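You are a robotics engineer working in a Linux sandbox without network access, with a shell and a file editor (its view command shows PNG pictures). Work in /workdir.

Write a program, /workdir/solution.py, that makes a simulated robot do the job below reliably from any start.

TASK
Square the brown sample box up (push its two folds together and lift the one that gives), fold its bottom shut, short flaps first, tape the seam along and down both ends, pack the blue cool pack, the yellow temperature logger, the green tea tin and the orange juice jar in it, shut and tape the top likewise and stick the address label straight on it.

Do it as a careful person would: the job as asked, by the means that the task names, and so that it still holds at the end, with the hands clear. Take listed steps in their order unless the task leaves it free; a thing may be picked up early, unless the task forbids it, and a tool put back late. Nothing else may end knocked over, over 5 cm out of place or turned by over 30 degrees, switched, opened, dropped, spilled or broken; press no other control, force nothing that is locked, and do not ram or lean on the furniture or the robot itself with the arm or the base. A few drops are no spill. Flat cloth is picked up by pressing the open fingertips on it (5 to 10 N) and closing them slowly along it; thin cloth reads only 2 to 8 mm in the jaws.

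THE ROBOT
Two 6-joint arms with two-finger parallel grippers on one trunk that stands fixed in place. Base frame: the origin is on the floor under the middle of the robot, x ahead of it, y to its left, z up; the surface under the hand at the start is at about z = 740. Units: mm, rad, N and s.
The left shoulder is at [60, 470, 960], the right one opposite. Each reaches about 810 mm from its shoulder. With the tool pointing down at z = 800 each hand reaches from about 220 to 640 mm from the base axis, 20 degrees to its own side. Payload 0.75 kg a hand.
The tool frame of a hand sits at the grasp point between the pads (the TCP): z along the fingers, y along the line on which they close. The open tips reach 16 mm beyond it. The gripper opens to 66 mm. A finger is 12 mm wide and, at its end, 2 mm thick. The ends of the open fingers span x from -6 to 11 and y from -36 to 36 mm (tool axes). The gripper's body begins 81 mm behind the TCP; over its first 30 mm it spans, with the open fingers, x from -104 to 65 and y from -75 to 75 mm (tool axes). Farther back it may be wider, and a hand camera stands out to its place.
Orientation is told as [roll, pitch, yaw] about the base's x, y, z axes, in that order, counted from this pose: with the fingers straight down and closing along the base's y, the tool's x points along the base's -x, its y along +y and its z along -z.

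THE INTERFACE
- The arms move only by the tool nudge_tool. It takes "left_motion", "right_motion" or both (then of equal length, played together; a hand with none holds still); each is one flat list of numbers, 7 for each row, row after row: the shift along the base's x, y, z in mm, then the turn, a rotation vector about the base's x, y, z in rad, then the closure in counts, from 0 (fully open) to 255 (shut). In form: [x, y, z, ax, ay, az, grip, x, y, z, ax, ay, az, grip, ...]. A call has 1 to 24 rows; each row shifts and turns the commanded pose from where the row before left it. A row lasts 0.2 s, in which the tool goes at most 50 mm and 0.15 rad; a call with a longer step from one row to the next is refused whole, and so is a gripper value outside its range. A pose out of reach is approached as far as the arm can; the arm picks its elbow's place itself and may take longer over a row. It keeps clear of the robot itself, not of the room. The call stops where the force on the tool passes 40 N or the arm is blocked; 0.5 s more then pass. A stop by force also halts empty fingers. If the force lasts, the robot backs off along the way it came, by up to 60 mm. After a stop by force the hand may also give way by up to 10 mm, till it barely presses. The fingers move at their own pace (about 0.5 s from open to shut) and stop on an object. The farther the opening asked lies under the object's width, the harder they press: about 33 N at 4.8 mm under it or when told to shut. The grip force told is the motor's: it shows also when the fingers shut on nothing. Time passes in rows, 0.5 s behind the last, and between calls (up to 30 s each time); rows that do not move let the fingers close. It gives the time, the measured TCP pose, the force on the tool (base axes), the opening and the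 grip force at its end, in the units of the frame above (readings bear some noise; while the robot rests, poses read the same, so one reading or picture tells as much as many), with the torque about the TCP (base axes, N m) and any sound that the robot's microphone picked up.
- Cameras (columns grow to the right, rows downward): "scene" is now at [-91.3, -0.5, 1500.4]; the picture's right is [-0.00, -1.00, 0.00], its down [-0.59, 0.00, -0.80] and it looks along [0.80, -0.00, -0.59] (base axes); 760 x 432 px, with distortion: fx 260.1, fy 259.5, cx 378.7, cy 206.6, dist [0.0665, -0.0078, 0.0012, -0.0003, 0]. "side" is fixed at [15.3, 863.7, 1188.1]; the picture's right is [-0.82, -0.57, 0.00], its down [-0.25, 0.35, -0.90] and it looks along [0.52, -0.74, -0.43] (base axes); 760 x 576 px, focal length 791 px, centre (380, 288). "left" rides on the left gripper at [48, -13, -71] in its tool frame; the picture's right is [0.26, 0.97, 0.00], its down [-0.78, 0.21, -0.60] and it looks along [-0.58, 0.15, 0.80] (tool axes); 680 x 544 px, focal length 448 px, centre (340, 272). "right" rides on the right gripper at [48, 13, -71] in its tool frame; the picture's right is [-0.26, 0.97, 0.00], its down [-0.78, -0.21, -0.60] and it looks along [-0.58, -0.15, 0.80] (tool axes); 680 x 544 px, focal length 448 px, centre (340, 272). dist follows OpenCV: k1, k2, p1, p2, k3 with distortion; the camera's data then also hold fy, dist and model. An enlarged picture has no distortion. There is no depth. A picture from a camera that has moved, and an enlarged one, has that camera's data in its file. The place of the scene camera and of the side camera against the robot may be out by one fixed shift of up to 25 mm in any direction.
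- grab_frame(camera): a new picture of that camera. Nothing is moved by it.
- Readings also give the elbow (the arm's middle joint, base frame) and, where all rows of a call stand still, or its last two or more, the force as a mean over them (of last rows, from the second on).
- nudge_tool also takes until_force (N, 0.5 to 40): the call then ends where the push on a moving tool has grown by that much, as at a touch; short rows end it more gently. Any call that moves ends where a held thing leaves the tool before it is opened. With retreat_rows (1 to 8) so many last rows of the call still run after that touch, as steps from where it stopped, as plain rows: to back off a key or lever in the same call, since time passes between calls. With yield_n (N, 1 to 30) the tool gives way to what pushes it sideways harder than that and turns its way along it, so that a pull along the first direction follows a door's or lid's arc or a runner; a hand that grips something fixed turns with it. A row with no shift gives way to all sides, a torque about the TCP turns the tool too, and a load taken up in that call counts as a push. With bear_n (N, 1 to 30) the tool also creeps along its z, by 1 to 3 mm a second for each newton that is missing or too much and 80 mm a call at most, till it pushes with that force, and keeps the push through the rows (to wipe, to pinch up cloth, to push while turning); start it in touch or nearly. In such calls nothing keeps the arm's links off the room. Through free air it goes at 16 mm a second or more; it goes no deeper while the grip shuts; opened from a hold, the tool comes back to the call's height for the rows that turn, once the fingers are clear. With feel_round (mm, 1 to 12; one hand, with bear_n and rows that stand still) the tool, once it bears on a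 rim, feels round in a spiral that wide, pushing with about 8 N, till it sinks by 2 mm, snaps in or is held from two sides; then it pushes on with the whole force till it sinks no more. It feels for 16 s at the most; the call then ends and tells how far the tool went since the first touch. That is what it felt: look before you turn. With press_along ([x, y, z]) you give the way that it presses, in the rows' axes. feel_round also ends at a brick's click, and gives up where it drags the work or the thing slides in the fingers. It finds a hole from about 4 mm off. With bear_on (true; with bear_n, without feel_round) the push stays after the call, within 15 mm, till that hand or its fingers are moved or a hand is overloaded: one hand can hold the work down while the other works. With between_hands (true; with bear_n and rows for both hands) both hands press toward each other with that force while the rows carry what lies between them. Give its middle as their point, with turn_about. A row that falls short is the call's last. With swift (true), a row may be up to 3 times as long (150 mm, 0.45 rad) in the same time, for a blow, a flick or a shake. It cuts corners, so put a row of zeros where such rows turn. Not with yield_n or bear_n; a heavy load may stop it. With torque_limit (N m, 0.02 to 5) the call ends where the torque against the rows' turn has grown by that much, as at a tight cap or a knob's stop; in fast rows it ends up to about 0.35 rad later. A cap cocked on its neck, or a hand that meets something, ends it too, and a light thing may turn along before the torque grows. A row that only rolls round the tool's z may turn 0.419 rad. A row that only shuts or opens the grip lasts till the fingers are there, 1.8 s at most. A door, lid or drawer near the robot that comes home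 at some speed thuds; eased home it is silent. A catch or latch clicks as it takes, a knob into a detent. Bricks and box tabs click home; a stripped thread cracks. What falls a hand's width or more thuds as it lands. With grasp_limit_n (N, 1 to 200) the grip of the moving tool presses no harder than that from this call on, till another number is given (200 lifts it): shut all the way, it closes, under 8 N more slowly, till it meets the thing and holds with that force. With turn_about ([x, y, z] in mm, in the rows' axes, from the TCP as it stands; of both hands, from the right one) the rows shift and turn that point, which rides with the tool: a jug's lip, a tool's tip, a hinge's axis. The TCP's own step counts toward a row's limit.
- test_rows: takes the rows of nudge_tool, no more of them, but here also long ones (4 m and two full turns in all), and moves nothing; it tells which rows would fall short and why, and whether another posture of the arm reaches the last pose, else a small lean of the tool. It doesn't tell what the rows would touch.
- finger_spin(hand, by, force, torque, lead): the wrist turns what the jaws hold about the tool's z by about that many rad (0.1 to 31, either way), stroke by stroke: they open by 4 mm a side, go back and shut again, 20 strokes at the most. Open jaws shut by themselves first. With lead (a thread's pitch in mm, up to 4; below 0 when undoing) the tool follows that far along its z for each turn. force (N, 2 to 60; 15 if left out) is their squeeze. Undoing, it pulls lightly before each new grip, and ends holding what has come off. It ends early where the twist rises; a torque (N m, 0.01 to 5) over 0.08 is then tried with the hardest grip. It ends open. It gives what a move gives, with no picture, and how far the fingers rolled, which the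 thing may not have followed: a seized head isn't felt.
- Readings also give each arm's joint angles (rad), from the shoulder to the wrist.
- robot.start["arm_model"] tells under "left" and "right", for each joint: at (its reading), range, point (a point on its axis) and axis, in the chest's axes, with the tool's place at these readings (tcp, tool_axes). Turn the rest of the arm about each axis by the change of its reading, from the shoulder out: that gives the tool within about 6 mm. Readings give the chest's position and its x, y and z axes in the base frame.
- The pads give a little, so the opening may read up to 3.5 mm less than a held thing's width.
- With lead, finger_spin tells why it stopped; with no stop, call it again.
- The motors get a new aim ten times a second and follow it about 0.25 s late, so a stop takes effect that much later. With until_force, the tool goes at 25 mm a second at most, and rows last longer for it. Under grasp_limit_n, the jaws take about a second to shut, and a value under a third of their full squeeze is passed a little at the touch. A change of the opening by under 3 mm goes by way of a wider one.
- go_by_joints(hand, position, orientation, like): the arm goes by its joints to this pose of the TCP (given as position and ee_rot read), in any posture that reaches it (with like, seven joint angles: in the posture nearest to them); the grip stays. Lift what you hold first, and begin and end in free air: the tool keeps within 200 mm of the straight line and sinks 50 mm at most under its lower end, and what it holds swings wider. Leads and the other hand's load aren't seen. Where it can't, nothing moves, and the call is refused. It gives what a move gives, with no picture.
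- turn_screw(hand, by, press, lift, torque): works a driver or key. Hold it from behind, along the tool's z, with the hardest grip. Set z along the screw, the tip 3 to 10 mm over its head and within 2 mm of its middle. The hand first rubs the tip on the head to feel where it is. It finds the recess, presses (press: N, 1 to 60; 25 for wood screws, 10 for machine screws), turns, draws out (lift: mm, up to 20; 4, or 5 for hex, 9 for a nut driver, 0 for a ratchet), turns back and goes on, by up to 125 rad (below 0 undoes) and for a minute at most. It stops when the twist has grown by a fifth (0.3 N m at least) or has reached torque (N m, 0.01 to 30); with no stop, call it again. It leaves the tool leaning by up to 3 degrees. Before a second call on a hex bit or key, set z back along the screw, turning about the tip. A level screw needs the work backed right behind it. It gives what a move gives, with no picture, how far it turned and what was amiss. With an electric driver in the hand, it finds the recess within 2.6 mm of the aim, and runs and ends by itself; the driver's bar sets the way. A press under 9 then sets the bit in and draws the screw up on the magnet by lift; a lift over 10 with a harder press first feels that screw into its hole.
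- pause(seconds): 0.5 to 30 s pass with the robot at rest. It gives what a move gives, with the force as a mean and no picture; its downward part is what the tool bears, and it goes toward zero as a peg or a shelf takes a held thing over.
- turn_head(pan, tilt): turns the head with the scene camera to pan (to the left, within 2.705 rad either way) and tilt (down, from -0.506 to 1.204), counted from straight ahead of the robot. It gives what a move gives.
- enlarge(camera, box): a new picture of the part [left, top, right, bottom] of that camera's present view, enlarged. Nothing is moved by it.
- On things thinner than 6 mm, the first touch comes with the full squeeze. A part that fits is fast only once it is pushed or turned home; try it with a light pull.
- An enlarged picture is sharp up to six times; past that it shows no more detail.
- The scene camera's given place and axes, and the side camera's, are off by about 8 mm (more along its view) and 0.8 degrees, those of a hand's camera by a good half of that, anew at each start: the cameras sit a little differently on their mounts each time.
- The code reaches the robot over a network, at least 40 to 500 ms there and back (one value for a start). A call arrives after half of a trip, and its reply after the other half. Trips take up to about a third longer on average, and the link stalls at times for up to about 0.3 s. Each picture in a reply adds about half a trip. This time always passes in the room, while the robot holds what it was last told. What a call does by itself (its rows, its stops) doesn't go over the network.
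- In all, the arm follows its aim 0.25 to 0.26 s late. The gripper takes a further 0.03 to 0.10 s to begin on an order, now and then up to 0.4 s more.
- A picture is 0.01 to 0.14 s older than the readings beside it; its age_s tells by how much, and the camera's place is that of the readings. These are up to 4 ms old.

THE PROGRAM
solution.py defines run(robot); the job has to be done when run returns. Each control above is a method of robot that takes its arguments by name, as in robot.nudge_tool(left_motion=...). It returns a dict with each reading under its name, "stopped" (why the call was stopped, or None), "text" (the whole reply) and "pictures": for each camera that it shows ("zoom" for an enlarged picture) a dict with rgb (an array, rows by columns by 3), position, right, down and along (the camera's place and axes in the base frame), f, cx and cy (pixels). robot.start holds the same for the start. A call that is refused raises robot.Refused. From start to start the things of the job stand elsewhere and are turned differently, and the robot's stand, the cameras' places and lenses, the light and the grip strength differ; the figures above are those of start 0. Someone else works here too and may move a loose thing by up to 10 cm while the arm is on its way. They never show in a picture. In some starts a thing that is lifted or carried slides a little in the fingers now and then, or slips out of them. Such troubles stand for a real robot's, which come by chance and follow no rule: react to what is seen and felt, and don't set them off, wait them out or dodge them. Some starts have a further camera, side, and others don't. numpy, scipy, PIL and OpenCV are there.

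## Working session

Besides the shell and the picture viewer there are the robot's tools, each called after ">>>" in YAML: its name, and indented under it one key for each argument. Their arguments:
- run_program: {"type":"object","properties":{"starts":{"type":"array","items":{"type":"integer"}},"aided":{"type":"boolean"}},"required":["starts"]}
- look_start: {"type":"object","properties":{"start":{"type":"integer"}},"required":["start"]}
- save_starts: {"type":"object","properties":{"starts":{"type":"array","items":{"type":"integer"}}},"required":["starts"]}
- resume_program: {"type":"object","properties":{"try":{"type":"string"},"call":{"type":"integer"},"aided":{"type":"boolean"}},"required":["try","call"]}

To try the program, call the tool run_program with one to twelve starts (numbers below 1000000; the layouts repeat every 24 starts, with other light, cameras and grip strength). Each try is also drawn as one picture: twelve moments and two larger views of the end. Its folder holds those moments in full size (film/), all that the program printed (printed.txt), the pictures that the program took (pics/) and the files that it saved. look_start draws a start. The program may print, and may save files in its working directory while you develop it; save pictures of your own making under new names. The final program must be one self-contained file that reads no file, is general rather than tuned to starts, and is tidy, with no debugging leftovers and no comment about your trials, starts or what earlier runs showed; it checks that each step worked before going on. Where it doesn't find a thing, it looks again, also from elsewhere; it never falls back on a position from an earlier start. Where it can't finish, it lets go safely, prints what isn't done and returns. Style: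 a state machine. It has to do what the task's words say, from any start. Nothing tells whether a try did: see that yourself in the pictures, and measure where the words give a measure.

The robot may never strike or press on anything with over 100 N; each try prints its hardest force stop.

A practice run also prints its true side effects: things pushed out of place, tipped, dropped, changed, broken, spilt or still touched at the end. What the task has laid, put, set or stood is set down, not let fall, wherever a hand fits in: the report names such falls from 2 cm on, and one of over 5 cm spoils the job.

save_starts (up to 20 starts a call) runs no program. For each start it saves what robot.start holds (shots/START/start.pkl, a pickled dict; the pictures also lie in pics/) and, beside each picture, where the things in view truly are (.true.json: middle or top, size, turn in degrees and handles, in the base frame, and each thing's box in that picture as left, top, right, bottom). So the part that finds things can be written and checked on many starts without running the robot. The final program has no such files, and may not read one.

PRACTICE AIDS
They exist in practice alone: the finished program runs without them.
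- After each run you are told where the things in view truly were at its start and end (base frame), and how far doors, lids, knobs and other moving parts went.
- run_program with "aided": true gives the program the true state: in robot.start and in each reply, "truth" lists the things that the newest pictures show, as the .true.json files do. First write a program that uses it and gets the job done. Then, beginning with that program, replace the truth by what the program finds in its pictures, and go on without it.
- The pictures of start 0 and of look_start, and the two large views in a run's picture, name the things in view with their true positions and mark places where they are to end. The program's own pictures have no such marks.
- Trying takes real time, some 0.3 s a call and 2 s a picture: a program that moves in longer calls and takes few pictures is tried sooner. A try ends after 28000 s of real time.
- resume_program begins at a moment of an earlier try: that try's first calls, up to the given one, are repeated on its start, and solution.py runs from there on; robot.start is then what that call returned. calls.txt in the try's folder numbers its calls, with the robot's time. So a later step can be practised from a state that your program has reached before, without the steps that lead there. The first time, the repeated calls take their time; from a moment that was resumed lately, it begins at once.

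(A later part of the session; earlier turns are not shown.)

```bash
cd /workdir && cat src/50_things.py src/55_paths.py
```

```text
# ---------------------------------------------------------------- finding things

COLOURS = {                     # hue from and to, saturations at which it begins to count and counts fully, least value
    "card": (14, 48, 0.1, 0.36, 0.08), "orange": (14, 44, 0.45, 0.58, 0.12), "red": (-25, 12, 0.33, 0.48, 0.1),
    "yellow": (40, 72, 0.25, 0.4, 0.2), "green": (90, 172, 0.17, 0.32, 0.08), "blue": (185, 228, 0.3, 0.46, 0.1)}
ON_TABLE, IN_HAND = (60, 60, 0, 0, 0, 25), (12, 2, 8, 4, 15, 8)     # how far a thing may lie off its guess
END, SIDE, TOP, FLOOR = 123.7, 88.7, 52.5, -45.3                    # the squared box's faces, from its middle
LONG_HINGE, SHORT_HINGE = (87.0, 50.5), (122.0, 46.7)               # how far out and how far up
ROLL, ROLLER = vec(82, 26.3, 30), vec(190, -36.3, 30)               # in the tape gun's frame
LABEL_HEIGHT = 75.0


def colour_mask(view, colour):
    """How much each pixel has of this colour, from zero to one."""
    if colour not in view.masks:
        hue, saturation, value = hsv(cv2.GaussianBlur(view.rgb, (0, 0), 0.7))
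        if colour == "white":
            pale = saturation < 0.3
            view.masks[colour] = pale & (value > np.mean(np.percentile(value * pale, (55, 99.9))))
        else:
            first, last, faint, full, least = COLOURS[colour]
            view.masks[colour] = ((hue > first) & (hue < last) & (value > least)) * np.clip((saturation - faint) / (full - faint), 0, 1)
    return view.masks[colour] * np.float32(~(view.hidden | view.shaded))


def brick(xs, ys, zs, rounded=0.0):
    corners = np.array(list(itertools.product(xs, ys, zs)), float)
    inward = np.sign(corners.mean(0) - corners) * rounded * 0.6
    return np.vstack([corners + inward * (1 - axis) for axis in (X, Y, Z)]) if rounded else corners


def drum(radius, zs, x=0.0, y=0.0):
    return np.array([(x + radius * cos(a), y + radius * sin(a), z) for z in zs for a in range(0, 360, 15)])


class Outline:
    """Points on the visible outline of a thing's parts, and where their colours end in a picture."""

    def __init__(self, view, colours, parts, reach):
        points = np.vstack(parts)
        pixels = view.project(points)
        self.view, self.scale = view, view.focal[0] / max(place(inverse(view.pose), points)[:, 2].mean(), 60)
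        spacing = max(2.5, np.ptp(np.clip(pixels, 0, 700), axis=0).sum() / 110)
        drawn, starts, rows = np.zeros(view.rgb.shape[:2], np.uint8), np.cumsum([0, *map(len, parts)]), []
        for i in sorted(range(len(parts)), key=lambda i: -np.linalg.norm(parts[i].mean(0) - view.eye)):
            label = 1 + colours.index(colours[i])
            order = starts[i] + paint(drawn, pixels[starts[i]:starts[i + 1]], label)
            order = np.r_[order, order[0]]
            round_it = np.r_[0, np.cumsum(np.linalg.norm(np.diff(pixels[order], axis=0), axis=1))]
            share, side = np.modf(np.interp(np.arange(0.5, min(round_it[-1], 9000), spacing), round_it, range(len(order))))
            rows.append(np.column_stack([order[side.astype(int)], order[side.astype(int) + 1], share, 0 * share + label]))
        first, second, share, label = np.vstack(rows).T
        self.first, self.second, self.share = first.astype(int), second.astype(int), share[:, None]
        tangent = pixels[self.second] - pixels[self.first]
        self.normal = tangent[:, ::-1] * (1, -1) / (np.linalg.norm(tangent, axis=1, keepdims=True) + 1e-9)
        spots = self.spots(points)

        def beside(image, offset, outside):
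            return ndimage.map_coordinates(image, (spots + offset * self.normal).T[::-1], order=0, cval=outside)

        covered = np.uint8(view.hidden | view.shaded)
        within = beside(drawn, -1.5, 255)
        rim = ((within == label) | (within == 255)) & (beside(drawn, 2, 0) != label) & (beside(drawn, 4, 0) != label)
        clear = beside(covered, -2, 1) + beside(covered, 2, 1) == 0
        self.found, self.good = spots.copy(), np.zeros(len(spots), bool)
        for colour in set(colours):
            chosen = rim & clear & (label == 1 + colours.index(colour))
            self.search(colour_mask(view, colour), covered, chosen, max(reach * self.scale, 2.5))
        self.count = max((rim & clear).sum(), 0.35 * rim.sum())

    def spots(self, points):
        pixels = self.view.project(points)
        return pixels[self.first] * (1 - self.share) + pixels[self.second] * self.share

    def search(self, mask, covered, chosen, reach):
        """Moves the chosen points to where the colour falls off most steeply."""
        pitch = reach / 20
        width = max(8, round(2.5 / pitch))
        offsets = np.arange(-20 - width, 21 + width) * pitch
        lines = self.found[chosen, None] + self.normal[chosen, None] * offsets[:, None]
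        sums, unseen = np.cumsum(sample(mask, lines), axis=1), np.cumsum(sample(covered, lines, 1), axis=1)
        fall = (2 * sums[:, width:-width] - sums[:, :-2 * width] - sums[:, 2 * width:]
                - unseen[:, 2 * width:] + unseen[:, width:-width]) / width
        offsets = offsets[width:-width] + pitch / 2
        best = (fall - 0.25 * np.abs(offsets) / reach).argmax(1)
        self.found[chosen] += self.normal[chosen] * offsets[best, None]
        self.good[chosen] = fall[np.arange(len(best)), best] > 0.25

    def misses(self, points):
        return ((self.spots(points) - self.found) * self.normal).sum(1)[self.good] / self.scale


class Thing:
    """Convex coloured parts in a frame that rests on the table. The first part is the one that catches the eye."""

    reaches = (16, 10, 6, 4)    # how far from the outline its edges are looked for, round by round

    def __init__(self, name, period, *parts):
        self.name, self.period = name, period
        self.colours, self.solids = map(list, zip(*parts))
        self.frame = None
        self.shape = self.play = np.zeros(0)

    def parts(self, shape):
        return self.solids

    def points(self):
        return place(self.frame, np.vstack(self.parts(self.shape)))

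    def blocks(self):
        return [Block(self.frame @ pose((part.min(0) + part.max(0)) / 2), np.ptp(part, axis=0) / 2) for part in self.parts(self.shape)]

    def fit(self, views, guess, freedom=ON_TABLE, reaches=None, dice=None):
        """Gives the share of the outline that agrees with the pictures, the frame and the shape that fit best."""
        spread, reaches = np.r_[freedom, self.play], reaches or self.reaches
        free = np.eye(len(spread))[:, spread > 0]
        values = np.zeros(free.shape[1]) if dice is None else dice.normal(0, np.r_[spread[:6] / 4, self.play]) @ free

        def state(v):
            return guess @ twist((free @ v)[:6]), self.shape + (free @ v)[6:]

        def misses(v):
            frame, shape = state(v)
            points = place(frame, np.vstack(self.parts(shape)))
            return np.concatenate([outline.misses(points) for outline in outlines])

        for reach in reaches:
            frame, shape = state(values)
            outlines = [Outline(view, self.colours, [place(frame, part) for part in self.parts(shape)], reach) for view in views]
            values = robust_fit(misses, values, spread[spread > 0], max(reach / 4, 0.8), rounds=2)
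        agreed = (np.abs(misses(values)) < max(2.5, reaches[-1] / 3)).sum()
        return (agreed / max(sum(outline.count for outline in outlines), 1), *state(values))

    def track(self, view):
        """The best fit near where the thing was last known to be."""
        best, dice = self.fit([view], self.frame), np.random.default_rng(0)
        for _ in range(8):
            if best[0] < 0.85:
                best = max(best, self.fit([view], self.frame, dice=dice), key=lambda fit: fit[0])
        return best

    def spot(self, view):
        """Tries the thing on every patch of its colour; gives the best fit."""
        def likelihood(fit):
            turned = 0 if self.frame is None else wrap(heading(fit[1][:, 0]) - heading(self.frame[:, 0]), self.period)
            return fit[0] - abs(turned) / 600

        middle = self.parts(self.shape)[0].mean(0)
        area = np.prod(np.ptp(self.parts(self.shape)[0], axis=0)[:2])
        mask = cv2.morphologyEx(np.uint8(colour_mask(view, self.colours[0]) > 0.6), cv2.MORPH_CLOSE, np.ones((3, 3)))
        _, _, stats, centres = cv2.connectedComponentsWithStats(mask)
        fits = []
        for pixels, at in zip(stats[1:, 4], view.at_height(centres[1:], TABLE + middle[2])):
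            size = pixels * (np.linalg.norm(at - view.eye) / view.focal[0]) ** 2 / area
            if 0.15 < size < 6 and 120 < at[0] < 850 and abs(at[1]) < 780:
                fits += [self.fit([view], on_table(*at[:2], yaw) @ shift(*-middle[:2], 0), reaches=[*area ** 0.5 * vec(0.45, 0.2)])
                         for yaw in range(0, self.period, 30)]
        fits = sorted(fits, key=lambda fit: -fit[0])[:4]
        return max([self.fit([view], fit[1]) for fit in fits], key=likelihood, default=(0.0, None, None))


class Box(Thing):
    """The box. Its shape: the angle of its corners, then how far its upper flaps (+x, -x, +y, -y) are folded in."""

    reaches = (40, 22, 12, 6, 4)

    def __init__(self):
        super().__init__("box", 180, *[("card", None)] * 5)
        self.stage = "lying"
        self.shape, self.play = vec(2, 0, 0, 0, 0), np.zeros(5)

    def middle(self, shape):
        """The box's own axes in its frame: x across, y along it, z toward the end that is worked on."""
        if self.stage == "lying":
            return shift(0, -WIDTH / 2 * cos(shape[0]), SIDE + WIDTH / 2 * (sin(shape[0]) - 1)) @ turn(Y, -90)
        return shift(0, 0, HALF_TUBE if self.stage == "bottom" else TOP)

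    @property
    def centre(self):
        return self.frame @ self.middle(self.shape)

    @property
    def top(self):
        """Axes on the shut upper end: x along the seam, the way the tape is laid."""
        return self.centre @ shift(0, 0, TOP) @ turn(Z, 90)

    def parts(self, shape):
        across = sin(shape[0]) * X - cos(shape[0]) * Y
        walls = [(s * WIDTH / 2 * across, s * Y, LENGTH / 2, LONG_HINGE[1]) for s in (1, -1)]
        walls += [(s * LENGTH / 2 * Y, -s * across, WIDTH / 2, SHORT_HINGE[1]) for s in (1, -1)]
        tube, flaps = [], []
        for (middle, along, half, up), angle in zip(walls, shape[1:]):
            outward = vec(along[1], -along[0], 0)
            way, face = cos(angle) * Z - sin(angle) * outward, sin(angle) * Z + cos(angle) * outward
            tube += [middle + (SIDE - WIDTH / 2) * outward + end * along + z * Z
                     for end in (-half, half) for z in (-TOP if self.stage == "top" else -up - FLAP, up)]
            flaps.append([middle + 2 * outward + up * Z + CARD / 2 * face + length * way + end * along
                          for length in (-2, FLAP) for end in (3 - half, half - 3)])
        return [place(self.middle(shape), part) for part in [tube] + flaps]

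    def blocks(self):
        points = np.vstack(self.parts(self.shape))
        return [Block(self.frame @ pose((points.min(0) + points.max(0)) / 2), np.ptp(points, axis=0) / 2)]


class Label(Thing):
    """The label on its feeder; its -x end overhangs."""

    def __init__(self):
        super().__init__("address label", 180, ("white", brick((-57, 57), (-38, 38), (LABEL_HEIGHT,) * 2)))

    def blocks(self):
        return [Block(self.frame @ shift(26, 0, LABEL_HEIGHT / 2), (57, 62, LABEL_HEIGHT / 2))]


def tape_gun():
    """The gun as it lies on its side; its frame is under the place where it is gripped, x toward its nose."""
    return Thing("tape gun", 360, ("red", drum(38, (54, 56), *ROLL[:2])), ("red", drum(38, (4, 6), *ROLL[:2])),
                 ("orange", drum(55, (6, 54), *ROLL[:2])), ("red", brick((-107, 18), (-11.3, 11.3), (12, 48), 6)))


def goods():
    return [Thing("cool pack", 180, ("blue", brick((-55, 55), (-27, 27), (0, 24), 5))),
            Thing("temperature logger", 180, ("yellow", brick((-37.5, 37.5), (-20, 20), (0, 20), 4))),
            Thing("tea tin", 30, ("green", drum(27, (0, 40)))),
            Thing("juice jar", 90, ("orange", brick((-22, 22), (-22, 22), (0, 46), 6)), ("white", drum(17, (48, 61))))]
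# ---------------------------------------------------------------- where the hands go

SLIDE = 135.0                   # how far the box is slid to the right while it is squared
TAPING_YAW = 58.0
OFF_END = END + 12              # where the middle of the gun's roller is while it rolls on an end wall
GUN_GRIP = aim((2, 0, 31), -Z, -Y)


def tips(frame, at, along, closing, point=TIP):
    """The tool pose that puts a point of the fingertips at a place given in `frame`."""
    return frame @ aim(at, along, closing) @ pose(-point)


def raised(T, height):
    return shift(0, 0, height) @ T


def on_flat_box(frame, sign, height=0.0):
    return tips(frame, (-20, sign * 150 - WIDTH / 2, 11 + height), (sin(15), 0, -cos(15)), Y)


def on_fold(frame, sign, angle, back=0.0):
    """A hand on the lying box when its corners have opened to `angle`.

    The left fingertips stand on the table and lean so that their corners meet the middle of the fold. The right
    hand has one finger behind its fold and the other just over the box.
    """
    frame = frame @ shift(0, sign * back, 0)
    if sign < 0:
        return on_right_wall(frame, angle, np.interp(angle, (2, 90, 132), (170, 161, 155)), np.interp(angle, (108, 132), (80, 66)))
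    steep = min(65, 130 - angle)
    at = (0, LENGTH / 2 + 1, 10 * cos(steep) + np.interp(angle, (30, 45), (0, 4)))
    return tips(frame, at, (0, -cos(steep), -sin(steep)), X, vec(-1.3, 0, 16))


def on_right_wall(frame, angle, out=155.0, steep=66.0):
    off = np.interp(angle, (2, 90), (8, 4))
    at = (0, -LENGTH / 2 - out * cos(angle) - off * sin(angle), 3.7 + out * sin(angle) - off * cos(angle))
    return tips(frame, at, (0, cos(steep), -sin(steep)), Y, vec(4, -33, 16))


def on_end(sign, height, roll, lean):
    """Fingertips on an end wall, in the box's axes. At no roll they stand side by side and a lean points them down."""
    return tips(shift(0, sign * END, height) @ turn(Y, roll), (0, 0, 0), (0, -sign * cos(lean), -sin(lean)), sign * X)


def standing_up(box, sign, station):
    """This and the next two give a list of the box's poses on its way, each with a hand's hold on it."""
    lifted, upright = raised(box.centre, 90), raised(station, HALF_TUBE - 1)
    poses = [box.centre, lifted, *between(lifted, raised(upright, 40), 3), upright]
    return [(B, on_end(sign, 12, 90, lean)) for B, lean in zip(poses, (28, 28, 20, 12, 4, 4))]


def shifting(box, sign, station):
    lift = 15 if box.stage == "bottom" else 0
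    first, last = box.centre, station @ box.middle(box.shape)
    poses = [first, raised(first, lift), *between(raised(first, lift), raised(last, lift), 3), raised(last, -1)]
    return [(B, on_end(1, 25, 220, -65) if sign > 0 else on_end(-1, 22, -54, 54)) for B in poses]


def turning_over(box, sign, station):
    poses = [box.centre] + [raised(station, 178) @ turn(Y, angle) for angle in range(0, -181, -30)]
    poses.append(raised(poses[-1], TOP - 179))
    return [(B, on_end(sign, -15, 180, lean)) for B, lean in zip(poses, (-35, -35, -15, 0, 0, 0, 15, 35, 35))]


def flap_point(hinge, angle, length, off):
    """How far out and up a point beside a flap's outer face lies when the flap is folded in by `angle`."""
    return hinge[0] - length * sin(angle) + off * cos(angle), hinge[1] + length * cos(angle) + off * sin(angle)


def on_short_flap(centre, sign, angle):
    out, up = flap_point(SHORT_HINGE, angle, 70, 3)
    steep = np.interp(angle, (0, 90, 150), (50, 70, 90))
    return tips(centre, (0, sign * (out - 2), up), (0, -sign * cos(steep), -sin(steep)), -sign * X, vec(-1.3, 0, 16))


def on_long_flap(centre, sign, angle):
    out, up = flap_point(LONG_HINGE, angle, np.interp(angle, (40, 90), (68, 62)), 6)
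    return tips(centre @ shift(sign * out, 0, up) @ turn(Z, 25), (0, 0, 0), (-sign * cos(52), 0, -sin(52)), sign * Y)


def inside_long_flap(centre, sign, angle):
    out, up = flap_point(LONG_HINGE, angle, 62, -6)
    return tips(centre, (sign * out, sign * 10, up), (sign * np.interp(-angle, (0, 60), (0, 0.3)), -sign * 0.5, -0.87), sign * X)


def astride_seam(top, height):
    return tips(top, (40, 0, height), (-cos(55), 0, -sin(55)), Y)


def beside_seam(top, height):
    return tips(top, (-10, -68, height), (0, cos(45), -sin(45)), -X)


def gun_at(top, along, height, slope):
    """The gun's frame with its roller over the seam and its handle rising by `slope` from the way it goes."""
    nose = vec(-cos(slope), 0, -sin(slope))
    return top @ pose((along, 0, height), np.column_stack([nose, np.cross(Y, nose), Y])) @ pose(-ROLLER)


def item_grip(height, lean):
    return aim((0, 0, height), (-sin(lean), 0, -cos(lean)), -Y)


def label_grip(bearing):
    """A pinch on the label's overhanging corner."""
    return tips(np.eye(4), (-42, -21, LABEL_HEIGHT), (cos(35) * cos(bearing), cos(35) * sin(bearing), -sin(35)), Z)
```

```bash
cd /workdir && sed -n 1,290p src/60_job.py
```

```text
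# ---------------------------------------------------------------- looking, taking and carrying

class Bench:
    """What is known of the things on the table, and the handling that several steps of the job share."""

    def __init__(self, robot):
        self.rig = Rig(robot)
        self.left, self.right = self.arms = self.rig.arms
        self.box, self.gun, self.label, self.goods = Box(), tape_gun(), Label(), goods()
        self.loose = [*self.goods, self.gun, self.label]
        self.held = None
        self.table_edge = 0.0       # the table reaches at least as near as this

    def neighbours(self, but=None):
        return [block for thing in self.loose if thing is not but and thing.frame is not None for block in thing.blocks()]

    def clearance(self, poses, but=None):
        """How far a hand at these poses stays from the loose things."""
        centres = np.vstack([place(T, HAND_BALLS[:, :3]) for T in poses])
        radii = np.tile(HAND_BALLS[:, 3], len(poses))
        return min(((block.distance(centres) - radii).min() for block in self.neighbours(but)), default=100.0)

    def masked(self, view, thing):
        """Marks where the other things are in a picture, so that they are not taken for this one."""
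        mask = np.zeros(view.rgb.shape[:2], np.uint8)
        for other in (self.box, self.gun, self.goods[-1]):
            if other is not thing and other in (self.box, *self.loose) and other.frame is not None:
                for part in other.parts(other.shape):
                    points = place(inverse(view.pose) @ other.frame, part)
                    if points[:, 2].min() > 20:
                        paint(mask, view.pixels(points), 1)
        view.shaded = cv2.dilate(mask, np.ones((5, 5), np.uint8)) > 0
        return view

    def close_up(self, points, margin=35):
        return self.rig.head_view(np.vstack([points + margin * way for way in (X, Y, -X, -Y)]))

    def search_views(self):
        """Pictures of the table: from the head, again with the hands out of the way, then from the hands."""
        yield table_view(self.rig)
        self.hands_away()
        yield table_view(self.rig)
        for arm in self.arms:
            for x, y in ((330, 330), (290, 580), (440, 470), (380, 170)):
                self.swing({arm: shift(x, arm.sign * y, 1060) @ DOWN})
                yield self.rig.hand_view(arm)
            self.swing({arm: rest_pose(arm)})

    def see(self, thing, arm=None):
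        """Measures a thing afresh, with a hand's camera or the head's; gives how far off it was thought to be."""
        before = None if thing.frame is None else thing.points()
        if before is not None:
            view = self.masked(self.rig.hand_view(arm) if arm else self.close_up(before), thing)
            if self.accept(thing, thing.track(view)):
                return np.linalg.norm(thing.points() - before, axis=1).mean()
        for view in self.search_views():
            if self.accept(thing, thing.spot(self.masked(view, thing))):
                self.accept(thing, thing.track(self.masked(self.close_up(thing.points()), thing)))
                return np.inf
        raise Trouble("I cannot find the " + thing.name)

    @staticmethod
    def accept(thing, fit):
        agreement, frame, shape = fit
        if agreement > 0.5:
            thing.frame, thing.shape = on_table(*frame[:2, 3], wrap(heading(frame[:, 0]) - 10, thing.period) + 10), shape
        return agreement > 0.5

    def swing(self, goals):
        self.rig.obstacles = [] if self.box.frame is None else self.box.blocks()
        self.rig.swing(goals)

    def hands_away(self):
        self.swing({arm: rest_pose(arm) for arm in self.arms})

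    def approach(self, path_for, arms=None):
        """Brings hands to the starts of their paths, and lays these out anew from where the box then stands."""
        def paths():
            return {arm: path_for(arm.sign) for arm in arms or self.arms}

        for _ in range(3):
            self.swing(paths())
            if self.see(self.box) < 15:
                return paths()
        raise Trouble("the box does not stay where I saw it")

    def follow(self, paths, first, last=None, **options):
        self.rig.move({arm: path[first:last] for arm, path in paths.items()}, **options)

    def carry(self, course, station, squeeze=6.0):
        """Takes the box by its end walls between both hands, along a course to a station."""
        def path_for(sign):
            holds = course(self.box, sign, station)
            (first, before), (last, after) = [(B @ shift(0, sign * 22, 0) @ hold, B @ shift(0, sign * 40, 0) @ hold)
                                              for B, hold in (holds[0], holds[-1])]
            return [raised(before, 60), first, *(B @ hold for B, hold in holds), last, raised(after, 60)]

        def inward(i):
            line = unit(place(paths[self.right][i], TIP) - place(paths[self.left][i], TIP))
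            return {arm: arm.sign * squeeze * line for arm in self.arms}

        self.left.opening = self.right.opening = 52
        paths = self.approach(path_for)
        self.follow(paths, 1, 2, free=True)
        self.rig.settle(*self.arms, within=2.5)
        self.follow(paths, 2, 3, speed=40)
        self.rig.press(inward(2))
        for i in range(3, len(paths[self.left]) - 2):
            if np.linalg.norm(place(self.left.now, TIP) - place(self.right.now, TIP)) < 2 * END - 20:
                raise Trouble("the box is not between my hands")
            self.left.push, self.right.push = inward(i).values()
            self.follow(paths, i, i + 1, speed=80, rest=0)
        self.rig.press({arm: np.zeros(3) for arm in self.arms})
        self.box.frame = station
        self.follow(paths, -2, speed=70)

    def pick(self, arm, thing, grips, width, opening):
        """Takes a thing from the table with the handiest of these grips."""
        def path(grip):
            T = thing.frame @ grip
            return [raised(T @ shift(20, 0, -70), 30), T @ shift(0, 0, -40), T]

        def handiness(grip):
            return min(arm.ease(path(grip))[0] * 100, self.clearance(path(grip)[1:], thing), 15)

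        arm.opening = opening
        self.see(thing)
        for _ in range(4):
            grip = max(grips, key=handiness)
            self.swing({arm: path(grip)})
            frame = thing.frame
            if self.see(thing, arm) < 12:
                break
        else:
            raise Trouble("the %s does not stay where I saw it" % thing.name)
        thing.frame = thing.frame @ turn(Z, round(heading((inverse(thing.frame) @ frame)[:, 0]) / thing.period) * thing.period)
        self.rig.move({arm: path(grip)[1]}, free=True)
        self.rig.settle(arm, within=2.5)
        self.rig.move({arm: path(grip)[2]}, speed=60)
        self.rig.jaws({arm: 0}, 5)
        if abs(arm.width - width) > 5:
            self.rig.jaws({arm: opening})
            raise Trouble("I did not get hold of the " + thing.name)
        self.held = Hold(arm, thing, inverse(thing.frame) @ arm.now, thing.frame, width)
        self.loose.remove(thing)

    def lift(self, weight, height):
        hold = self.held
        balls = [(*place(inverse(hold.grip), part.mean(0)), np.ptp(part, axis=0).max() / 2) for part in hold.thing.solids]
        hold.arm.load, hold.arm.load_balls = (weight, np.mean(balls, axis=0)[:3]), np.array(balls)
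        self.rig.move({hold.arm: raised(hold.arm.goal, height)}, speed=80)
        hold.check()

    def see_held(self):
        """Measures how the held thing sits in the fingers."""
        hold = self.held
        hold.check()
        guess = hold.arm.now @ inverse(hold.grip)
        views = [self.close_up(place(guess, np.vstack(hold.thing.solids))), self.rig.hand_view(hold.arm)]
        agreement, frame, _ = hold.thing.fit(views, guess, IN_HAND)
        if agreement > 0.4:
            hold.grip = inverse(frame) @ hold.arm.now

    def set_down(self, frame):
        """Lowers the held thing to this frame from above it, and lets it go."""
        hold, arm = self.held, self.held.arm
        T = frame @ hold.grip
        self.rig.move({arm: raised(T, -1.5)}, speed=50)
        hold.check()
        self.unload()
        self.rig.jaws({arm: min(arm.width + 14, OPENING)})
        hold.thing.frame = frame
        self.rig.move({arm: T @ shift(0, 0, -35)}, speed=60)

    def unload(self):
        arm, self.held = self.held.arm, None
        arm.load, arm.load_balls, arm.push_point = (0.0, np.zeros(3)), np.zeros((0, 4)), TIP

    def put_back(self):
        hold = self.held
        self.swing({hold.arm: [raised(hold.home @ hold.grip, height) for height in (110, 0)]})
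        self.see_held()
        self.rig.move({hold.arm: raised(hold.home @ hold.grip, 20)}, free=True)
        self.set_down(hold.home)
        self.loose.append(hold.thing)
        self.rig.move({hold.arm: raised(hold.arm.goal, 70)})

    def station(self, yaw):
        """A place for the upright box that both hands reach and that has room round it."""
        def merit(at):
            free = min((block.distance(vec(*at, TABLE + 10)) for block in self.neighbours()), default=300)
            return min(free, 185) + min(at[0] - self.table_edge - SIDE, 0) - 0.3 * np.hypot(at[0] - 376, at[1] - 10)

        return on_table(*max(itertools.product(range(356, 397, 10), range(-50, 51, 10)), key=merit), yaw)

    def bring_box(self, yaw):
        """Sees to it that the upright box stands at its station, turned so far."""
        for _ in range(3):
            self.see(self.box)
            station = self.station(yaw)
            off = inverse(station) @ self.box.frame
            if np.linalg.norm(off[:3, 3]) < 22 and abs(heading(off[:, 0])) < 5:
                return
            self.carry(shifting, station, 9.0 if self.box.stage == "top" else 6.0)
        raise Trouble("I cannot bring the box to its place")


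class Hold:
    """A thing in a hand: the tool's pose in the thing's frame, and where the thing was taken from."""

    def __init__(self, arm, thing, grip, home, width):
        self.arm, self.thing, self.grip, self.home, self.width = arm, thing, grip, home, width

    def check(self):
        if self.arm.width < self.width - 8:
            raise Trouble("the %s slipped out of my fingers" % self.thing.name)


# ---------------------------------------------------------------- the job

PACKING = (                     # place across the box, height over its floor, yaw; grip height and lean; width, weight
    (-5, 0, 90, 21, 20, 54, 1.4), (-5, 24, 90, 20, 20, 40, 0.6), (57, 0, 180, 26, 30, 54, 0.8), (-62, 0, 0, 33, 24, 44, 1.2))


class Job(Bench):
    """The state machine: each state is a method that gives the name of the next."""

    def __init__(self, robot):
        super().__init__(robot)
        self.state = "survey"
        self.site = None            # where the box is to lie once it is square

    def survey(self):
        self.hands_away()
        self.rig.face_table()
        flat = spot_flat_box(table_view(self.rig))
        if flat is None:
            raise Trouble("I cannot find the flat box")
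        self.box.frame = calibrate(self.rig, flat) @ shift(0, WIDTH / 2, 0)
        view = table_view(self.rig)
        for thing in self.loose[::-1]:
            if not self.accept(thing, thing.spot(self.masked(view, thing))):
                self.see(thing)
        self.table_edge = min(self.box.points()[:, 0].min() + 15, *(thing.points()[:, 0].min() for thing in self.loose))
        return "make_room"

    def squaring_merit(self, frame):
        """How well both hands get at the flat box if it lies in this frame."""
        box = Box()
        box.frame, box.shape = frame @ shift(0, -SLIDE, 0), vec(86, 0, 0, 0, 0)
        merits = [2 * (19 - abs(heading(frame[:, 0])))]
        for arm in self.arms:
            poses = [on_fold(frame, arm.sign, 2, 5), on_fold(frame, arm.sign, 42), on_fold(box.frame, arm.sign, 90)]
            poses += [raised(poses[0], 100), raised(box.centre @ shift(0, arm.sign * 40, 0) @ on_end(arm.sign, 12, 90, 28), 80)]
            poses += [on_fold(box.frame, -1, angle) for angle in (108, 132) if arm is self.right]
            merits += [self.clearance(poses) - 3, poses[0][0, 3] - self.table_edge - 60,
                       min(590 - np.linalg.norm(place(T, -HAND * Z) - arm.shoulder) for T in poses)]
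        return np.minimum(merits, 0).sum()

    def make_room(self):
        """Slides the flat box to where there is room for the fingers beside its folds."""
        def room_round(frame):
            return min(block.distance(place(frame, outline)).min() for block in self.neighbours())

        self.see(self.box)
        start, outline = self.box.frame, flat_box_edges(False).points[::3] - WIDTH / 2 * Y
        middle, yaw = place(start, (0, -WIDTH / 2, 0)), heading(start[:, 0])
        least, best = min(room_round(start) - 2, 5), (self.squaring_merit(start) + 3, None)
        for x, y, angle in itertools.product(range(-120, 61, 20), range(-50, 51, 10), (0, -yaw / 3, -yaw * 2 / 3, -6, 6)):
            effort, frame = 0.03 * np.hypot(x, y) + 0.1 * abs(angle), shift(x, y, 0) @ turn(Z, angle, middle) @ start
            if -effort > best[0] and place(frame, outline)[:, 0].min() > min(190, self.table_edge - 20) and min(map(room_round, between(start, frame, 3))) > least:
                best = max(best, (self.squaring_merit(frame) - effort, frame), key=lambda pair: pair[0])
        if best[1] is not None:
            self.left.opening = self.right.opening = 50
            paths = self.approach(lambda sign: [on_flat_box(self.box.frame, sign, 100), on_flat_box(self.box.frame, sign),
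                                                on_flat_box(best[1], sign), on_flat_box(best[1], sign, 100)])
            self.follow(paths, 1, 2, speed=80)
            self.rig.press({arm: -4 * Z for arm in self.arms})
            self.follow(paths, 2, 3, speed=50, rate=15)
            self.rig.press({arm: np.zeros(3) for arm in self.arms})
            self.follow(paths, 3)
            self.box.frame = best[1]
            self.see(self.box)
        self.site = self.box.frame @ shift(0, -SLIDE, 0)
        return "square_up"

    def open_corners(self, angle, force, down, speed, over=0.0, slide=0.0):
        """Lifts the right fold till the corners stand at this angle, while both hands push the folds together."""
        box, along = self.box, self.box.frame[:3, 1]
        self.left.push = -force * along - down * Z
```

```bash
cd /workdir && sed -n 290,560p src/60_job.py; cat dev/job.py dev/tail.py
```

```text
        self.left.push = -force * along - down * Z
        self.right.push = force * along - min(angle / 10, 3) * Z
        count = int(abs(angle - box.shape[0]) / 3) + 1
        stops = [(box.frame @ shift(0, -way, 0), corner) for way, corner in np.linspace((0, box.shape[0]), (slide, angle), count + 1)[1:]]
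        self.rig.move({arm: [raised(on_fold(frame, arm.sign, corner), over * (arm is self.right)) for frame, corner in stops]
                       for arm in self.arms}, speed=speed)
        box.frame, box.shape[0] = stops[-1]

    def take_folds(self, over=0.0):
        """Sets the fingertips against both folds of the lying box, the right one so much higher."""
        box = self.box
        back = 5 + box.shape[0] / 6
        paths = self.approach(lambda sign: [raised(on_fold(box.frame, sign, box.shape[0], back), height) for height in (100, 14, 0)])
        self.follow(paths, 1, 2, speed=70, free=True)
        self.rig.settle(*self.arms, within=2.5)
        self.left.push = -3 * Z
        self.rig.move({arm: raised(path[2], over * (arm is self.right)) for arm, path in paths.items()}, speed=30)
        box.frame = box.frame @ shift(0, back, 0)
        self.rig.move({self.right: raised(on_fold(box.frame, -1, box.shape[0], -2), over)}, speed=30)
        return paths

    def open_flat_box(self):
        """Squeezes the flat box and lifts its right fold, till that gives."""
        def span():
            return np.linalg.norm(place(left.now, TIP) - place(right.now, (4, -33, 8)))

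        box, left, right = self.box, self.left, self.right
        for over in (0, 0, 8, 0, 6, 0, 10, 0):        # pushing level with the fold loosens a box that stays flat
            paths = self.take_folds(over)
            self.rig.press({left: -19 * box.frame[:3, 1] - 4 * Z, right: 20 * box.frame[:3, 1] - 1.5 * Z})
            flat = span()
            self.open_corners(12, 20, 4, 15, over)
            self.open_corners(30, 12, 2, 25, over)
            if span() < flat - 4 and not over:
                return
            self.open_corners(2, 3, 2, 40, over)
            left.push = right.push = np.zeros(3)
            self.rig.move({arm: path[::-1] for arm, path in paths.items()}, speed=70)
        raise Trouble("the box stays flat")

    def square_up(self):
        box, rig, left, right = self.box, self.rig, self.left, self.right
        left.opening = right.opening = OPENING
        if box.shape[0] < 20:
            box.shape[0] = 2
            self.open_flat_box()
        else:
            self.take_folds()
        box.play[0] = 20
        self.open_corners(max(45, box.shape[0]), 4, 0, 50)
        self.open_corners(95, 2.5, 0, 50, slide=max(place(inverse(self.site), box.frame[:3, 3])[1], 0))
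        right.push = -3 * Z
        rig.move({right: raised(right.goal, -5)}, rest=2)
        left.push = np.zeros(3)
        rig.move({left: [pose(box.frame[:3, 1:3] @ way) @ left.goal for way in ((25, 25), (100, 100), (180, 160))]}, speed=80)
        rig.move({right: [on_fold(box.frame, -1, angle) for angle in range(104, 137, 4)]}, speed=60)
        rig.call("pause", seconds=6.5)              # held past square, the creases take a set
        right.push = np.zeros(3)
        rig.move({right: [on_right_wall(box.frame, angle) for angle in range(130, 75, -3)]}, speed=45)
        rig.move({right: [raised(on_right_wall(box.frame @ shift(0, -25, 0), 76), height) for height in (10, 70)]})
        box.shape[0] = 88
        self.see(box)
        if box.shape[0] < 73:
            raise Trouble("the box sprang back to %.0f degrees" % box.shape[0])
        return "stand_up"

    def stand_up(self):
        self.carry(standing_up, self.station(0))
        self.box.stage, self.box.shape, self.box.play = "bottom", vec(88, 0, 0, 0, 0), vec(10, 0, 0, 0, 0)
        self.see(self.box)
        return "fold_short_flaps"

    def fold_short_flaps(self):
        """Folds them far past level, so that they lie level once they have sprung back."""
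        box = self.box
        self.bring_box(0)
        self.left.opening = self.right.opening = 20
        paths = self.approach(lambda sign: [raised(on_short_flap(box.centre, sign, -35), 50)]
                              + [on_short_flap(box.centre, sign, angle) for angle in range(-20, 171, 10)])
        self.follow(paths, 1, 2, free=True)
        self.follow(paths, 2, speed=70)
        self.rig.move({arm: path[:11:-1] + [raised(path[10], 100)] for arm, path in paths.items()})
        box.shape[3:] = 88
        return "fold_long_flaps"

    def fold_long_flaps(self):
        box = self.box
        self.bring_box(TAPING_YAW)
        self.left.opening = self.right.opening = 0
        angles = np.linspace(box.shape[1:3].min() - 18, 90, 14)
        paths = self.approach(lambda sign: [raised(on_long_flap(box.centre, sign, angles[0] - 20), 60)]
                              + [on_long_flap(box.centre, sign, angle) for angle in angles])
        self.follow(paths, 1, 2, free=True)
        self.follow(paths, 2, speed=60)
        self.rig.press({arm: -7 * Z for arm in self.arms})
        self.left.push = self.right.push = np.zeros(3)
        self.rig.move({arm: path[:7:-1] + [raised(path[6], 70)] for arm, path in paths.items()}, speed=70)
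        box.shape[1:3], box.play[1:3] = 47, 20
        return "hold_shut"

    def hold_shut(self):
        box, left = self.box, self.left
        left.opening = OPENING
        self.swing({self.right: rest_pose(self.right)})
        paths = self.approach(lambda sign: [astride_seam(box.top, height) for height in (110, 80, 4)], [left])
        self.follow(paths, 1, 2, free=True)
        self.rig.settle(left)
        self.follow(paths, 2, speed=50)
        self.rig.press({left: -14 * Z})
        box.shape[:], box.play[:] = 90, 0
        self.see(box)
        return "take_gun"

    def take_gun(self):
        self.pick(self.right, self.gun, [GUN_GRIP], 22, 50)
        self.lift(4.3, 150)
        self.right.load_balls = np.vstack([self.right.load_balls, (*place(inverse(self.held.grip), ROLLER - 15 * X), 35)])
        return "tape"

    def roller(self):
        """Where the gun's roller is: along the seam and over it."""
        return place(inverse(self.box.top) @ self.right.now @ inverse(self.held.grip), ROLLER)[::2]

    def roll(self, *stops, push=(0, 0), **options):
        """Leads the roller through stops (along the seam, over it, the handle's slope), pushing along and up."""
        self.right.push = self.box.top[:3, ::2] @ push
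        self.rig.move({self.right: [gun_at(self.box.top, *stop) @ self.held.grip for stop in stops]}, **options)
        self.held.check()

    def steer(self, along, height, slope):
        """Brings the roller, with the tape dragging on it, just to this place; gives how far it had to aim off."""
        off = np.zeros(3)
        for _ in range(5):
            self.roll(off + (along, height, slope), speed=40)
            miss = (along, height) - self.roller()
            if np.abs(miss).max() < 2:
                break
            off[:2] += 0.8 * miss
        return off

    def tape(self):
        box, rig, left, right = self.box, self.rig, self.left, self.right
        course = ((-175, 40, 100), (-160, -52, 120), (-110, 12, 100), (0, 12, 80), (112, 12, 45), (140, -60, 30))
        self.swing({right: [gun_at(box.top, *stop) @ self.held.grip for stop in course]})
        self.see_held()
        right.push_point = place(inverse(self.held.grip), ROLLER)
        self.roll((-160, -52, 120), free=True)
        rig.settle(right)
        self.roll((-OFF_END, -52, 120), speed=40)
        rig.press({right: 7.5 * box.top[:3, 0]})
        self.roll((-OFF_END, 0, 115), push=(7.5, 0), speed=35)
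        self.roll((-OFF_END, 20, 105), (-114, 20, 100), speed=40)
        self.roll((-112, 12, 100), push=(0, -5), speed=30)
        self.roll((-15, 12, 85), push=(2, -5), speed=50)
        left.push = np.zeros(3)
        rig.move({left: [raised(left.goal, 40), shift(0, 80, 110) @ left.goal]}, speed=80)
        self.swing({left: [beside_seam(box.top, height) for height in (50, 0)]})
        rig.move({left: beside_seam(box.top, 4)}, speed=50)
        rig.press({left: -12 * Z})
        self.roll((40, 12, 70), (112, 12, 45), push=(2, -5), speed=50)
        self.roll((126, 16, 38), speed=40)
        self.steer(OFF_END + 5, 8, 32)
        off = self.steer(OFF_END + 3, -7, 30)
        rig.press({right: -8.5 * box.top[:3, 0]})
        self.roll(off + (OFF_END, -52, 30), push=(-7.5, 0), speed=30)
        self.roll((OFF_END + 15, -55, 30), (175, -20, 45), (175, 60, 65), (150, 100, 75), speed=70)
        left.push = np.zeros(3)
        rig.move({left: shift(0, 40, 90) @ left.goal})
        return "return_gun"

    def return_gun(self):
        self.put_back()
        return "check_tape"

    def check_tape(self):
        self.hands_away()
        self.see(self.box)
        top = self.box.top
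        way = top[:3, :3] @ (146, -130, -130)
        eye = aim(place(top, (-270, 130, 80)), way, np.cross(way, Z))
        self.swing({self.right: max(([eye @ turn(Z, roll) @ inverse(self.right.mount)] for roll in (-90, 90)),
                                    key=lambda path: self.right.ease(path)[0])})
        self.rig.hand_view(self.right)
        return "turn_over" if self.box.stage == "bottom" else "stick_label"

    def turn_over(self):
        self.bring_box(0)
        self.carry(turning_over, self.station(0))
        self.box.stage, self.box.shape, self.box.play = "top", vec(90, 0, 0, 0, 0), vec(4, 5, 5, 5, 5)
        self.see(self.box)
        return "spread_flaps"

    def spread_flaps(self):
        """Bends the long flaps outward to let the hand in."""
        box = self.box
        self.bring_box(0)
        self.left.opening = self.right.opening = 0
        paths = self.approach(lambda sign: [raised(inside_long_flap(box.centre, sign, 10), 70)]
                              + [inside_long_flap(box.centre, sign, angle) for angle in range(10, -81, -10)])
        self.follow(paths, 1, 2, free=True)
        self.follow(paths, 2, speed=60)
        self.rig.move({arm: path[:2:-1] + path[:1] for arm, path in paths.items()}, speed=90)
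        box.shape[1:3], box.play[1:3] = -30, 20
        self.hands_away()
        self.see(box)
        return "pack"

    def pack(self):
        box, left = self.box, self.left
        thing, (across, height, yaw, *how, width, weight) = next(pair for pair in zip(self.goods, PACKING) if pair[0] in self.loose)
        self.pick(left, thing, [turn(Z, angle) @ item_grip(*how) for angle in range(0, 360, thing.period)], width, OPENING)
        self.held.grip = turn(Z, -round(heading(self.held.grip[:, 0]) / thing.period) * thing.period) @ self.held.grip
        self.lift(weight, 110)

        def spot():
            return box.centre @ shift(across, 0, FLOOR + height) @ turn(Z, yaw)

        self.approach(lambda sign: [shift(0, 70, 195 - height) @ spot() @ self.held.grip, spot() @ self.held.grip], [left])
        self.see_held()
        above = raised(box.centre @ shift(-across / 8, 0, 0) @ inverse(box.centre) @ spot(), 75) @ self.held.grip
        self.rig.move({left: [shift(0, 15, 55) @ above, above]}, free=True)
        self.rig.settle(left)
        self.rig.move({left: raised(spot(), 48) @ self.held.grip}, speed=50)
        self.set_down(spot())
        self.rig.move({left: [shift(0, 15, 100) @ left.goal, shift(0, 70, 180) @ left.goal]})
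        self.rig.hand_view(left)
        return "fold_short_flaps" if thing is self.goods[-1] else "pack"

    def stick_label(self):
        box, rig, left, right = self.box, self.rig, self.left, self.right

        def spot():
            return box.centre @ shift(-45, 0, TOP) @ turn(Z, -90)

        def pad(x, y, height):
            return tips(spot(), (x, y, height), (0, -cos(50), -sin(50)), X)

        self.pick(right, self.label, [label_grip(bearing) for bearing in (60, 75, 90)], 0, 44)
        grip = shift(0, 0, -LABEL_HEIGHT) @ self.held.grip
        rig.move({right: [self.label.frame @ shift(-back, 0, LABEL_HEIGHT + up) @ grip for back, up in ((15, 15), (30, 130))]}, speed=50)
        left.opening = 50
        self.approach(lambda sign: [pad(20, 60, 120), pad(20, 5, 0)] if sign > 0 else [raised(spot(), over) @ grip for over in (110, 0)])
        rig.move({right: raised(spot(), 90) @ grip}, free=True)
        rig.settle(right)
        rig.move({right: raised(spot(), 4) @ grip}, speed=40)
        rig.move({left: [pad(20, 5, 30), pad(20, 5, 4)]}, speed=70)
        rig.press({left: -10 * Z})
        rig.jaws({right: 10}, 5)
        self.unload()
        rig.move({right: pose(-55 * unit(right.goal[:3, 2] * (1, 1, 0))) @ right.goal}, speed=30)
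        rig.move({right: raised(right.goal, 90)})
        self.swing({right: rest_pose(right)})
        for x, y in ((-20, -22), (-20, 22), (20, 22), (20, -22)):
            left.push = np.zeros(3)
            rig.move({left: [raised(left.goal, 25), pad(x, y, 25), pad(x, y, 4)]}, speed=70)
            rig.press({left: -7 * Z})
        left.push = np.zeros(3)
        rig.move({left: raised(left.goal, 80)})
        self.hands_away()
        self.see(box)
        return "done"
STOP=None; FITS=[]
def name_of(t): return next((n for n in TRUTH if n.endswith(t.name)),None)
def flaps(): return ' '.join(f"{''.join(w[0] for w in n.split())}={t['now']:.0f}" for n,t in sorted(TRUTH.items()) if 'now' in t and (abs(t['now'])>.5))
def vs_truth(job,t,frame):
    if 'gauge' not in STATE or not TRUTH: return ''
    g=STATE['gauge']
    if t is job.box:
        I=inverse(t.centre)@g
        return ' '.join(f"{n[0]}{n[1]}{place(I,TRUTH[n]['centre'])}" for n in('brown sample box','back wall','left wall','right wall') if n in TRUTH)+' '+flaps()
    n=name_of(t)
    if not n: return 'no truth'
    x=TRUTH[n]; c=place(inverse(frame)@g,x['centre'])
    if t is job.gun: return f"true off {c-(ROLL+(-33.8,-10,-1))} {place(inverse(frame)@g,x['handles'][0])-ROLL-(-127.6,-26.6,-1)} tilt {x['tilt']}"
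    return f"true off {c} yaw {wrap(x['yaw']+heading(g[:,0])-heading(frame[:,0]),90):.1f} tilt {x['tilt']}"
_fit=Thing.fit
def _f(s,views,guess,*a,**k):
    if DRY: return 1.,guess,s.shape
    r=_fit(s,views,guess,*a,**k)
    if not k or 'dice' in k and r[0]>s.last: s.last=r[0]; FITS.append(dict(n=STATE['rig'].n,state=STATE['state'],name=s.name,views=[getattr(v,'tag',None) for v in views],shaded=[np.packbits(v.shaded) for v in views],guess=guess,args=a,shape=s.shape.copy(),play=s.play.copy(),stage=getattr(s,"stage",None),r=copy.deepcopy(r),gauge=STATE.get('gauge')))
    return r
Thing.fit=_f; Thing.last=0
_keep=keep
def keep(view,tag): _keep(view,tag); view.tag=tag
_see,_held,_roll,_cal=Bench.see,Bench.see_held,Job.roll,calibrate
def _s(s,t,arm=None,**k):
    d=_see(s,t,arm,**k); note(' ',s.rig.n,'see',t.name,'q %.2f moved %.1f'%(t.last,d),t.frame[:2,3],'%.1f'%heading(t.frame[:,0]),t.shape if len(t.shape) else '',vs_truth(s,t,t.frame)); return d
def _h(s):
    g=s.held.grip; r=_held(s); h=s.held; note(' ',s.rig.n,'held',h.thing.name,'q %.2f'%h.thing.last,six(g@inverse(h.grip)),'w',h.arm.width,vs_truth(s,h.thing,h.arm.now@inverse(h.grip))); return r
def _r(s,*a,**k): _roll(s,*a,**k); note('   ',s.rig.n,'roll',np.array(a[-1]),k.get('push',''),'->',place(inverse(s.box.top)@s.right.now@inverse(s.held.grip),ROLLER),'w',s.right.width,'q4 %.2f'%s.right.joints[4])
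_press=Rig.press
def _pr(s,f):
    _press(s,f); note('   ',s.n,'press',*[f"{a.side[0]} {np.linalg.norm(a.push):.0f}N off {place(a.now,a.push_point)-place(a.goal,a.push_point)} F {a.force}" for a in f])
Bench.see,Bench.see_held,Job.roll,Rig.press=_s,_h,_r,_pr
def six(T): return np.r_[T[:3,3],np.degrees(rotvec_of(T[:3,:3]))]
def make_job(rig):
    job=Job(rig.robot if rig.robot.start['time_s']==0 else type('R',(),dict(start=pickle.load(open('/workdir/shots/3/start.pkl','rb')))))
    for k,v in job.__dict__.items(): STATE.setdefault(k,v)
    STATE.update(rig=rig,left=rig.left,right=rig.right,arms=rig.arms); job.__dict__=STATE; return job
def dry_world(job):
    def spot(s,view):
        n=name_of(s)
        if s is job.box: return 1.,s.frame,s.shape
        if n is None: return 1.,job.box.frame@shift(0,-420,0),s.shape
        x=TRUTH[n]; F=on_table(*x['centre'][:2],x['yaw']+90*(s is job.label)); return 1.,F@shift(-44,-15.6,0) if s is job.gun else F,s.shape
    Thing.spot=spot; j=Rig.jaws; p=Bench.pick
    def pick(s,arm,t,grips,width,*a,**k): s.rig.robot.floor={arm.side:width}; return p(s,arm,t,grips,width,*a,**k)
    Bench.pick=pick
def start_hook(job): pass
def main(rig,S,tag):
    job=make_job(rig); T0=dict(TRUTH)
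    if DRY: dry_world(job)
    start_hook(job)
    try:
        while job.state not in('done',STOP):
            note('==',job.state,job.box.stage,'call',rig.n,'t',round(rig.t),'cpu %.0f'%time.process_time()); old=job.state
            job.state=getattr(job,job.state)()
            if old=='survey' and 'left wall' in T0: STATE['gauge']=job.box.frame@shift(0,35,0)@inverse(on_table(*T0['left wall']['centre'][:2],T0['inside']['yaw']+90)); note('gauge',six(STATE['gauge']))
            rig.call('pause',seconds=0.5); _snap(rig)
    finally: print('ended in',job.state,job.box.stage,'call',rig.n); pickle.dump(FITS,open('fits.pkl','wb'))
# ---- development only
import pickle, os, time, traceback
np.set_printoptions(precision=1, suppress=True, linewidth=200)
LOG=[]; TRUTH={}; DRY=False
NOTE=open('notes.txt','w',buffering=1)
def note(*a): print(*a,file=NOTE)
_call=Rig.call
def _logged(self,name,**k):
    try: r=_call(self,name,**k)
    except Trouble as e: note('  !',self.n,'refused',name,str(k)[:420] if name!='nudge_tool' else '',e); raise
    self.n=getattr(self,'n',0)+1; self.t=r.get('time_s',getattr(self,'t',0))
    if r['pictures']: TRUTH.clear()
    TRUTH.update({t['name'].replace('brown sample box ',''):t for t in r.get('truth',[])})
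    LOG.append((self.n,name,k,{a:b for a,b in r.items() if a!='pictures'},{c:{a:b for a,b in p.items() if a!='rgb'} for c,p in r['pictures'].items()}))
    extra=[l for l in r['text'].split('\n') if not l.startswith(('left_','right_','time','chest','head','right joints','left joints','taken')) and 'cx and cy' not in l]
    if extra: note('  !',self.n,str(extra[-1:] if r['stopped'] else extra)[:260])
    return r
Rig.call=_logged
def keep(view,tag):
    os.makedirs('views',exist_ok=True); d=dict(view.__dict__); cv2.imwrite(f'views/{tag}.png',d.pop('rgb')[...,::-1]); d.pop('masks'); d.pop('shaded'); d['hid']=np.packbits(d.pop('hidden')); d['truth']=dict(TRUTH); d['state']=STATE.get('state'); pickle.dump(d,open(f'views/{tag}.pkl','wb'))
_hv,_hd=Rig.hand_view,Rig.head_view
def _armstate(s): return {a.side:dict(now=a.now,joints=a.joints,width=a.width,mount=a.mount) for a in s.arms}
def _a(s,arm,*a,**k): v=_hv(s,arm,*a,**k); v.arms=_armstate(s); keep(v,f'{s.n:04d}_{arm.side}'); return v
def _b(s,*a,**k): v=_hd(s,*a,**k); v.arms=_armstate(s); keep(v,f'{s.n:04d}_head'); return v
Rig.hand_view,Rig.head_view=_a,_b
def side(rig,at,r=230,tag='side'):
    w=View(rig.sidepic); px=w.project([np.add(at,d) for d in np.r_[np.eye(3),-np.eye(3)]*r]); c=px.mean(0); h=np.ptp(px,axis=0).max()/2*vec(1.15,.87); h=np.minimum(h,(380,288)); c=np.clip(c,h,vec(760,576)-h)
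    v=View(rig.call('enlarge',camera='side',box=[int(x) for x in (*(c-h),*(c+h))])['pictures']['zoom']); keep(v,f'{rig.n:04d}_{tag}'); return v
def look(rig,at,r=230): return rig.head_view([np.add(at,d) for d in np.r_[np.eye(3),-np.eye(3)]*r])
def tr(tag=''):
    s=' '.join(f"{''.join(w[0] for w in n.split())}={t['now']:.0f}" for n,t in sorted(TRUTH.items()) if 'now' in t)
    for n in ('brown sample box','red tape gun'):
        if n in TRUTH: t=TRUTH[n]; s+=f" | {n[-3:]} {[int(x) for x in t['centre']]} yaw {t['yaw']:.0f} tilt {t['tilt']}"
    print('  truth',tag,s)
def show(rig,arm,tag=''):
    e=step(arm.goal,arm.now); print(rig.n,tag,arm.side[0],arm.now[:3,3],'err',e[:3],np.degrees(e[3:]),'F',arm.force,'w',arm.width)
import copy, glob
SNAPS=[]; STATE={}
_play=Rig.play
def _snap(rig):
    SNAPS.append(dict(n=rig.n,key=(rig.t,rig.left.told[0,3],rig.right.told[0,3]),rig={k:copy.copy(v) if k=='obstacles' else [] if k=='heard' else v for k,v in rig.__dict__.items() if k not in('robot','left','right','arms')},
        arms=copy.deepcopy([a.__dict__ for a in rig.arms]),state=copy.deepcopy({k:v for k,v in STATE.items() if k not in('rig','left','right','arms')},{id(a):a.side for a in rig.arms})))
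def _p(rig,*a,**k):
    try: return _play(rig,*a,**k)
    finally: _snap(rig)
Rig.play=_p
def mark(rig,tag,/,**state):
    STATE.update(state); STATE['tag']=tag; rig.call('pause',seconds=0.5); _snap(rig); print('MARK',tag,'call',rig.n,'t',rig.t)
class _P(pickle.Pickler):
    def persistent_id(s,o): return o.__name__ if isinstance(o,type) and globals().get(o.__name__) is o and o.__module__==__name__ else None
class _U(pickle.Unpickler):
    def persistent_load(s,n): return globals()[n]
def snaps(f): return _U(open(f,'rb')).load()
def apply_snap(rig,d):
    rig.__dict__.update(d['rig'])
    for a,x in zip(rig.arms,d['arms']): a.__dict__.update(x)
    STATE.update(d['state'])
    if STATE.get('held'): STATE['held'].arm=getattr(rig,STATE['held'].arm)
def restore(robot):
    s=robot.start
    if s['time_s']==0:
        rig=Rig(robot); rig.n=0; rig.t=0; rig.sidepic=s['pictures'].get('side'); TRUTH.update({t['name'].replace('brown sample box ',''):t for t in s.get('truth',[])}); return rig
    rig=Rig(type('R',(),dict(start=pickle.load(open('/workdir/shots/3/start.pkl','rb'))))); rig.robot=robot
    off=lambda k:np.abs(np.array(k,float)-[s['time_s'],s['left_position'][0],s['right_position'][0]])@[10,1,1]
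    for f in glob.glob('/workdir/cache/*_*_*.pkl'):
        if off(os.path.basename(f)[:-4].split('_'))<4: d=pickle.load(open(f,'rb')); d['state']['tag']=d['tag']; apply_snap(rig,d); return rig
    for f in sorted(glob.glob('/workdir/runs/*/snaps.pkl'),reverse=True):
        d=min(snaps(f) or [dict(key=(0,0,0))],key=lambda d:off(d['key']))
        if off(d['key'])<4: apply_snap(rig,d); return rig
    raise RuntimeError('no snapshot')
def run(robot):
    rig=restore(robot); t=time.time()
    try: main(rig,STATE,STATE.get('tag'))
    except Exception as e: print('EXC',repr(e)[:110],[(f.name,f.lineno) for f in traceback.extract_tb(e.__traceback__)[1:]])
    finally:
        pickle.dump(LOG,open('log.pkl','wb')); _P(open('snaps.pkl','wb')).dump(SNAPS); print('real %.0f cpu %.0f'%(time.time()-t,time.process_time()))
```

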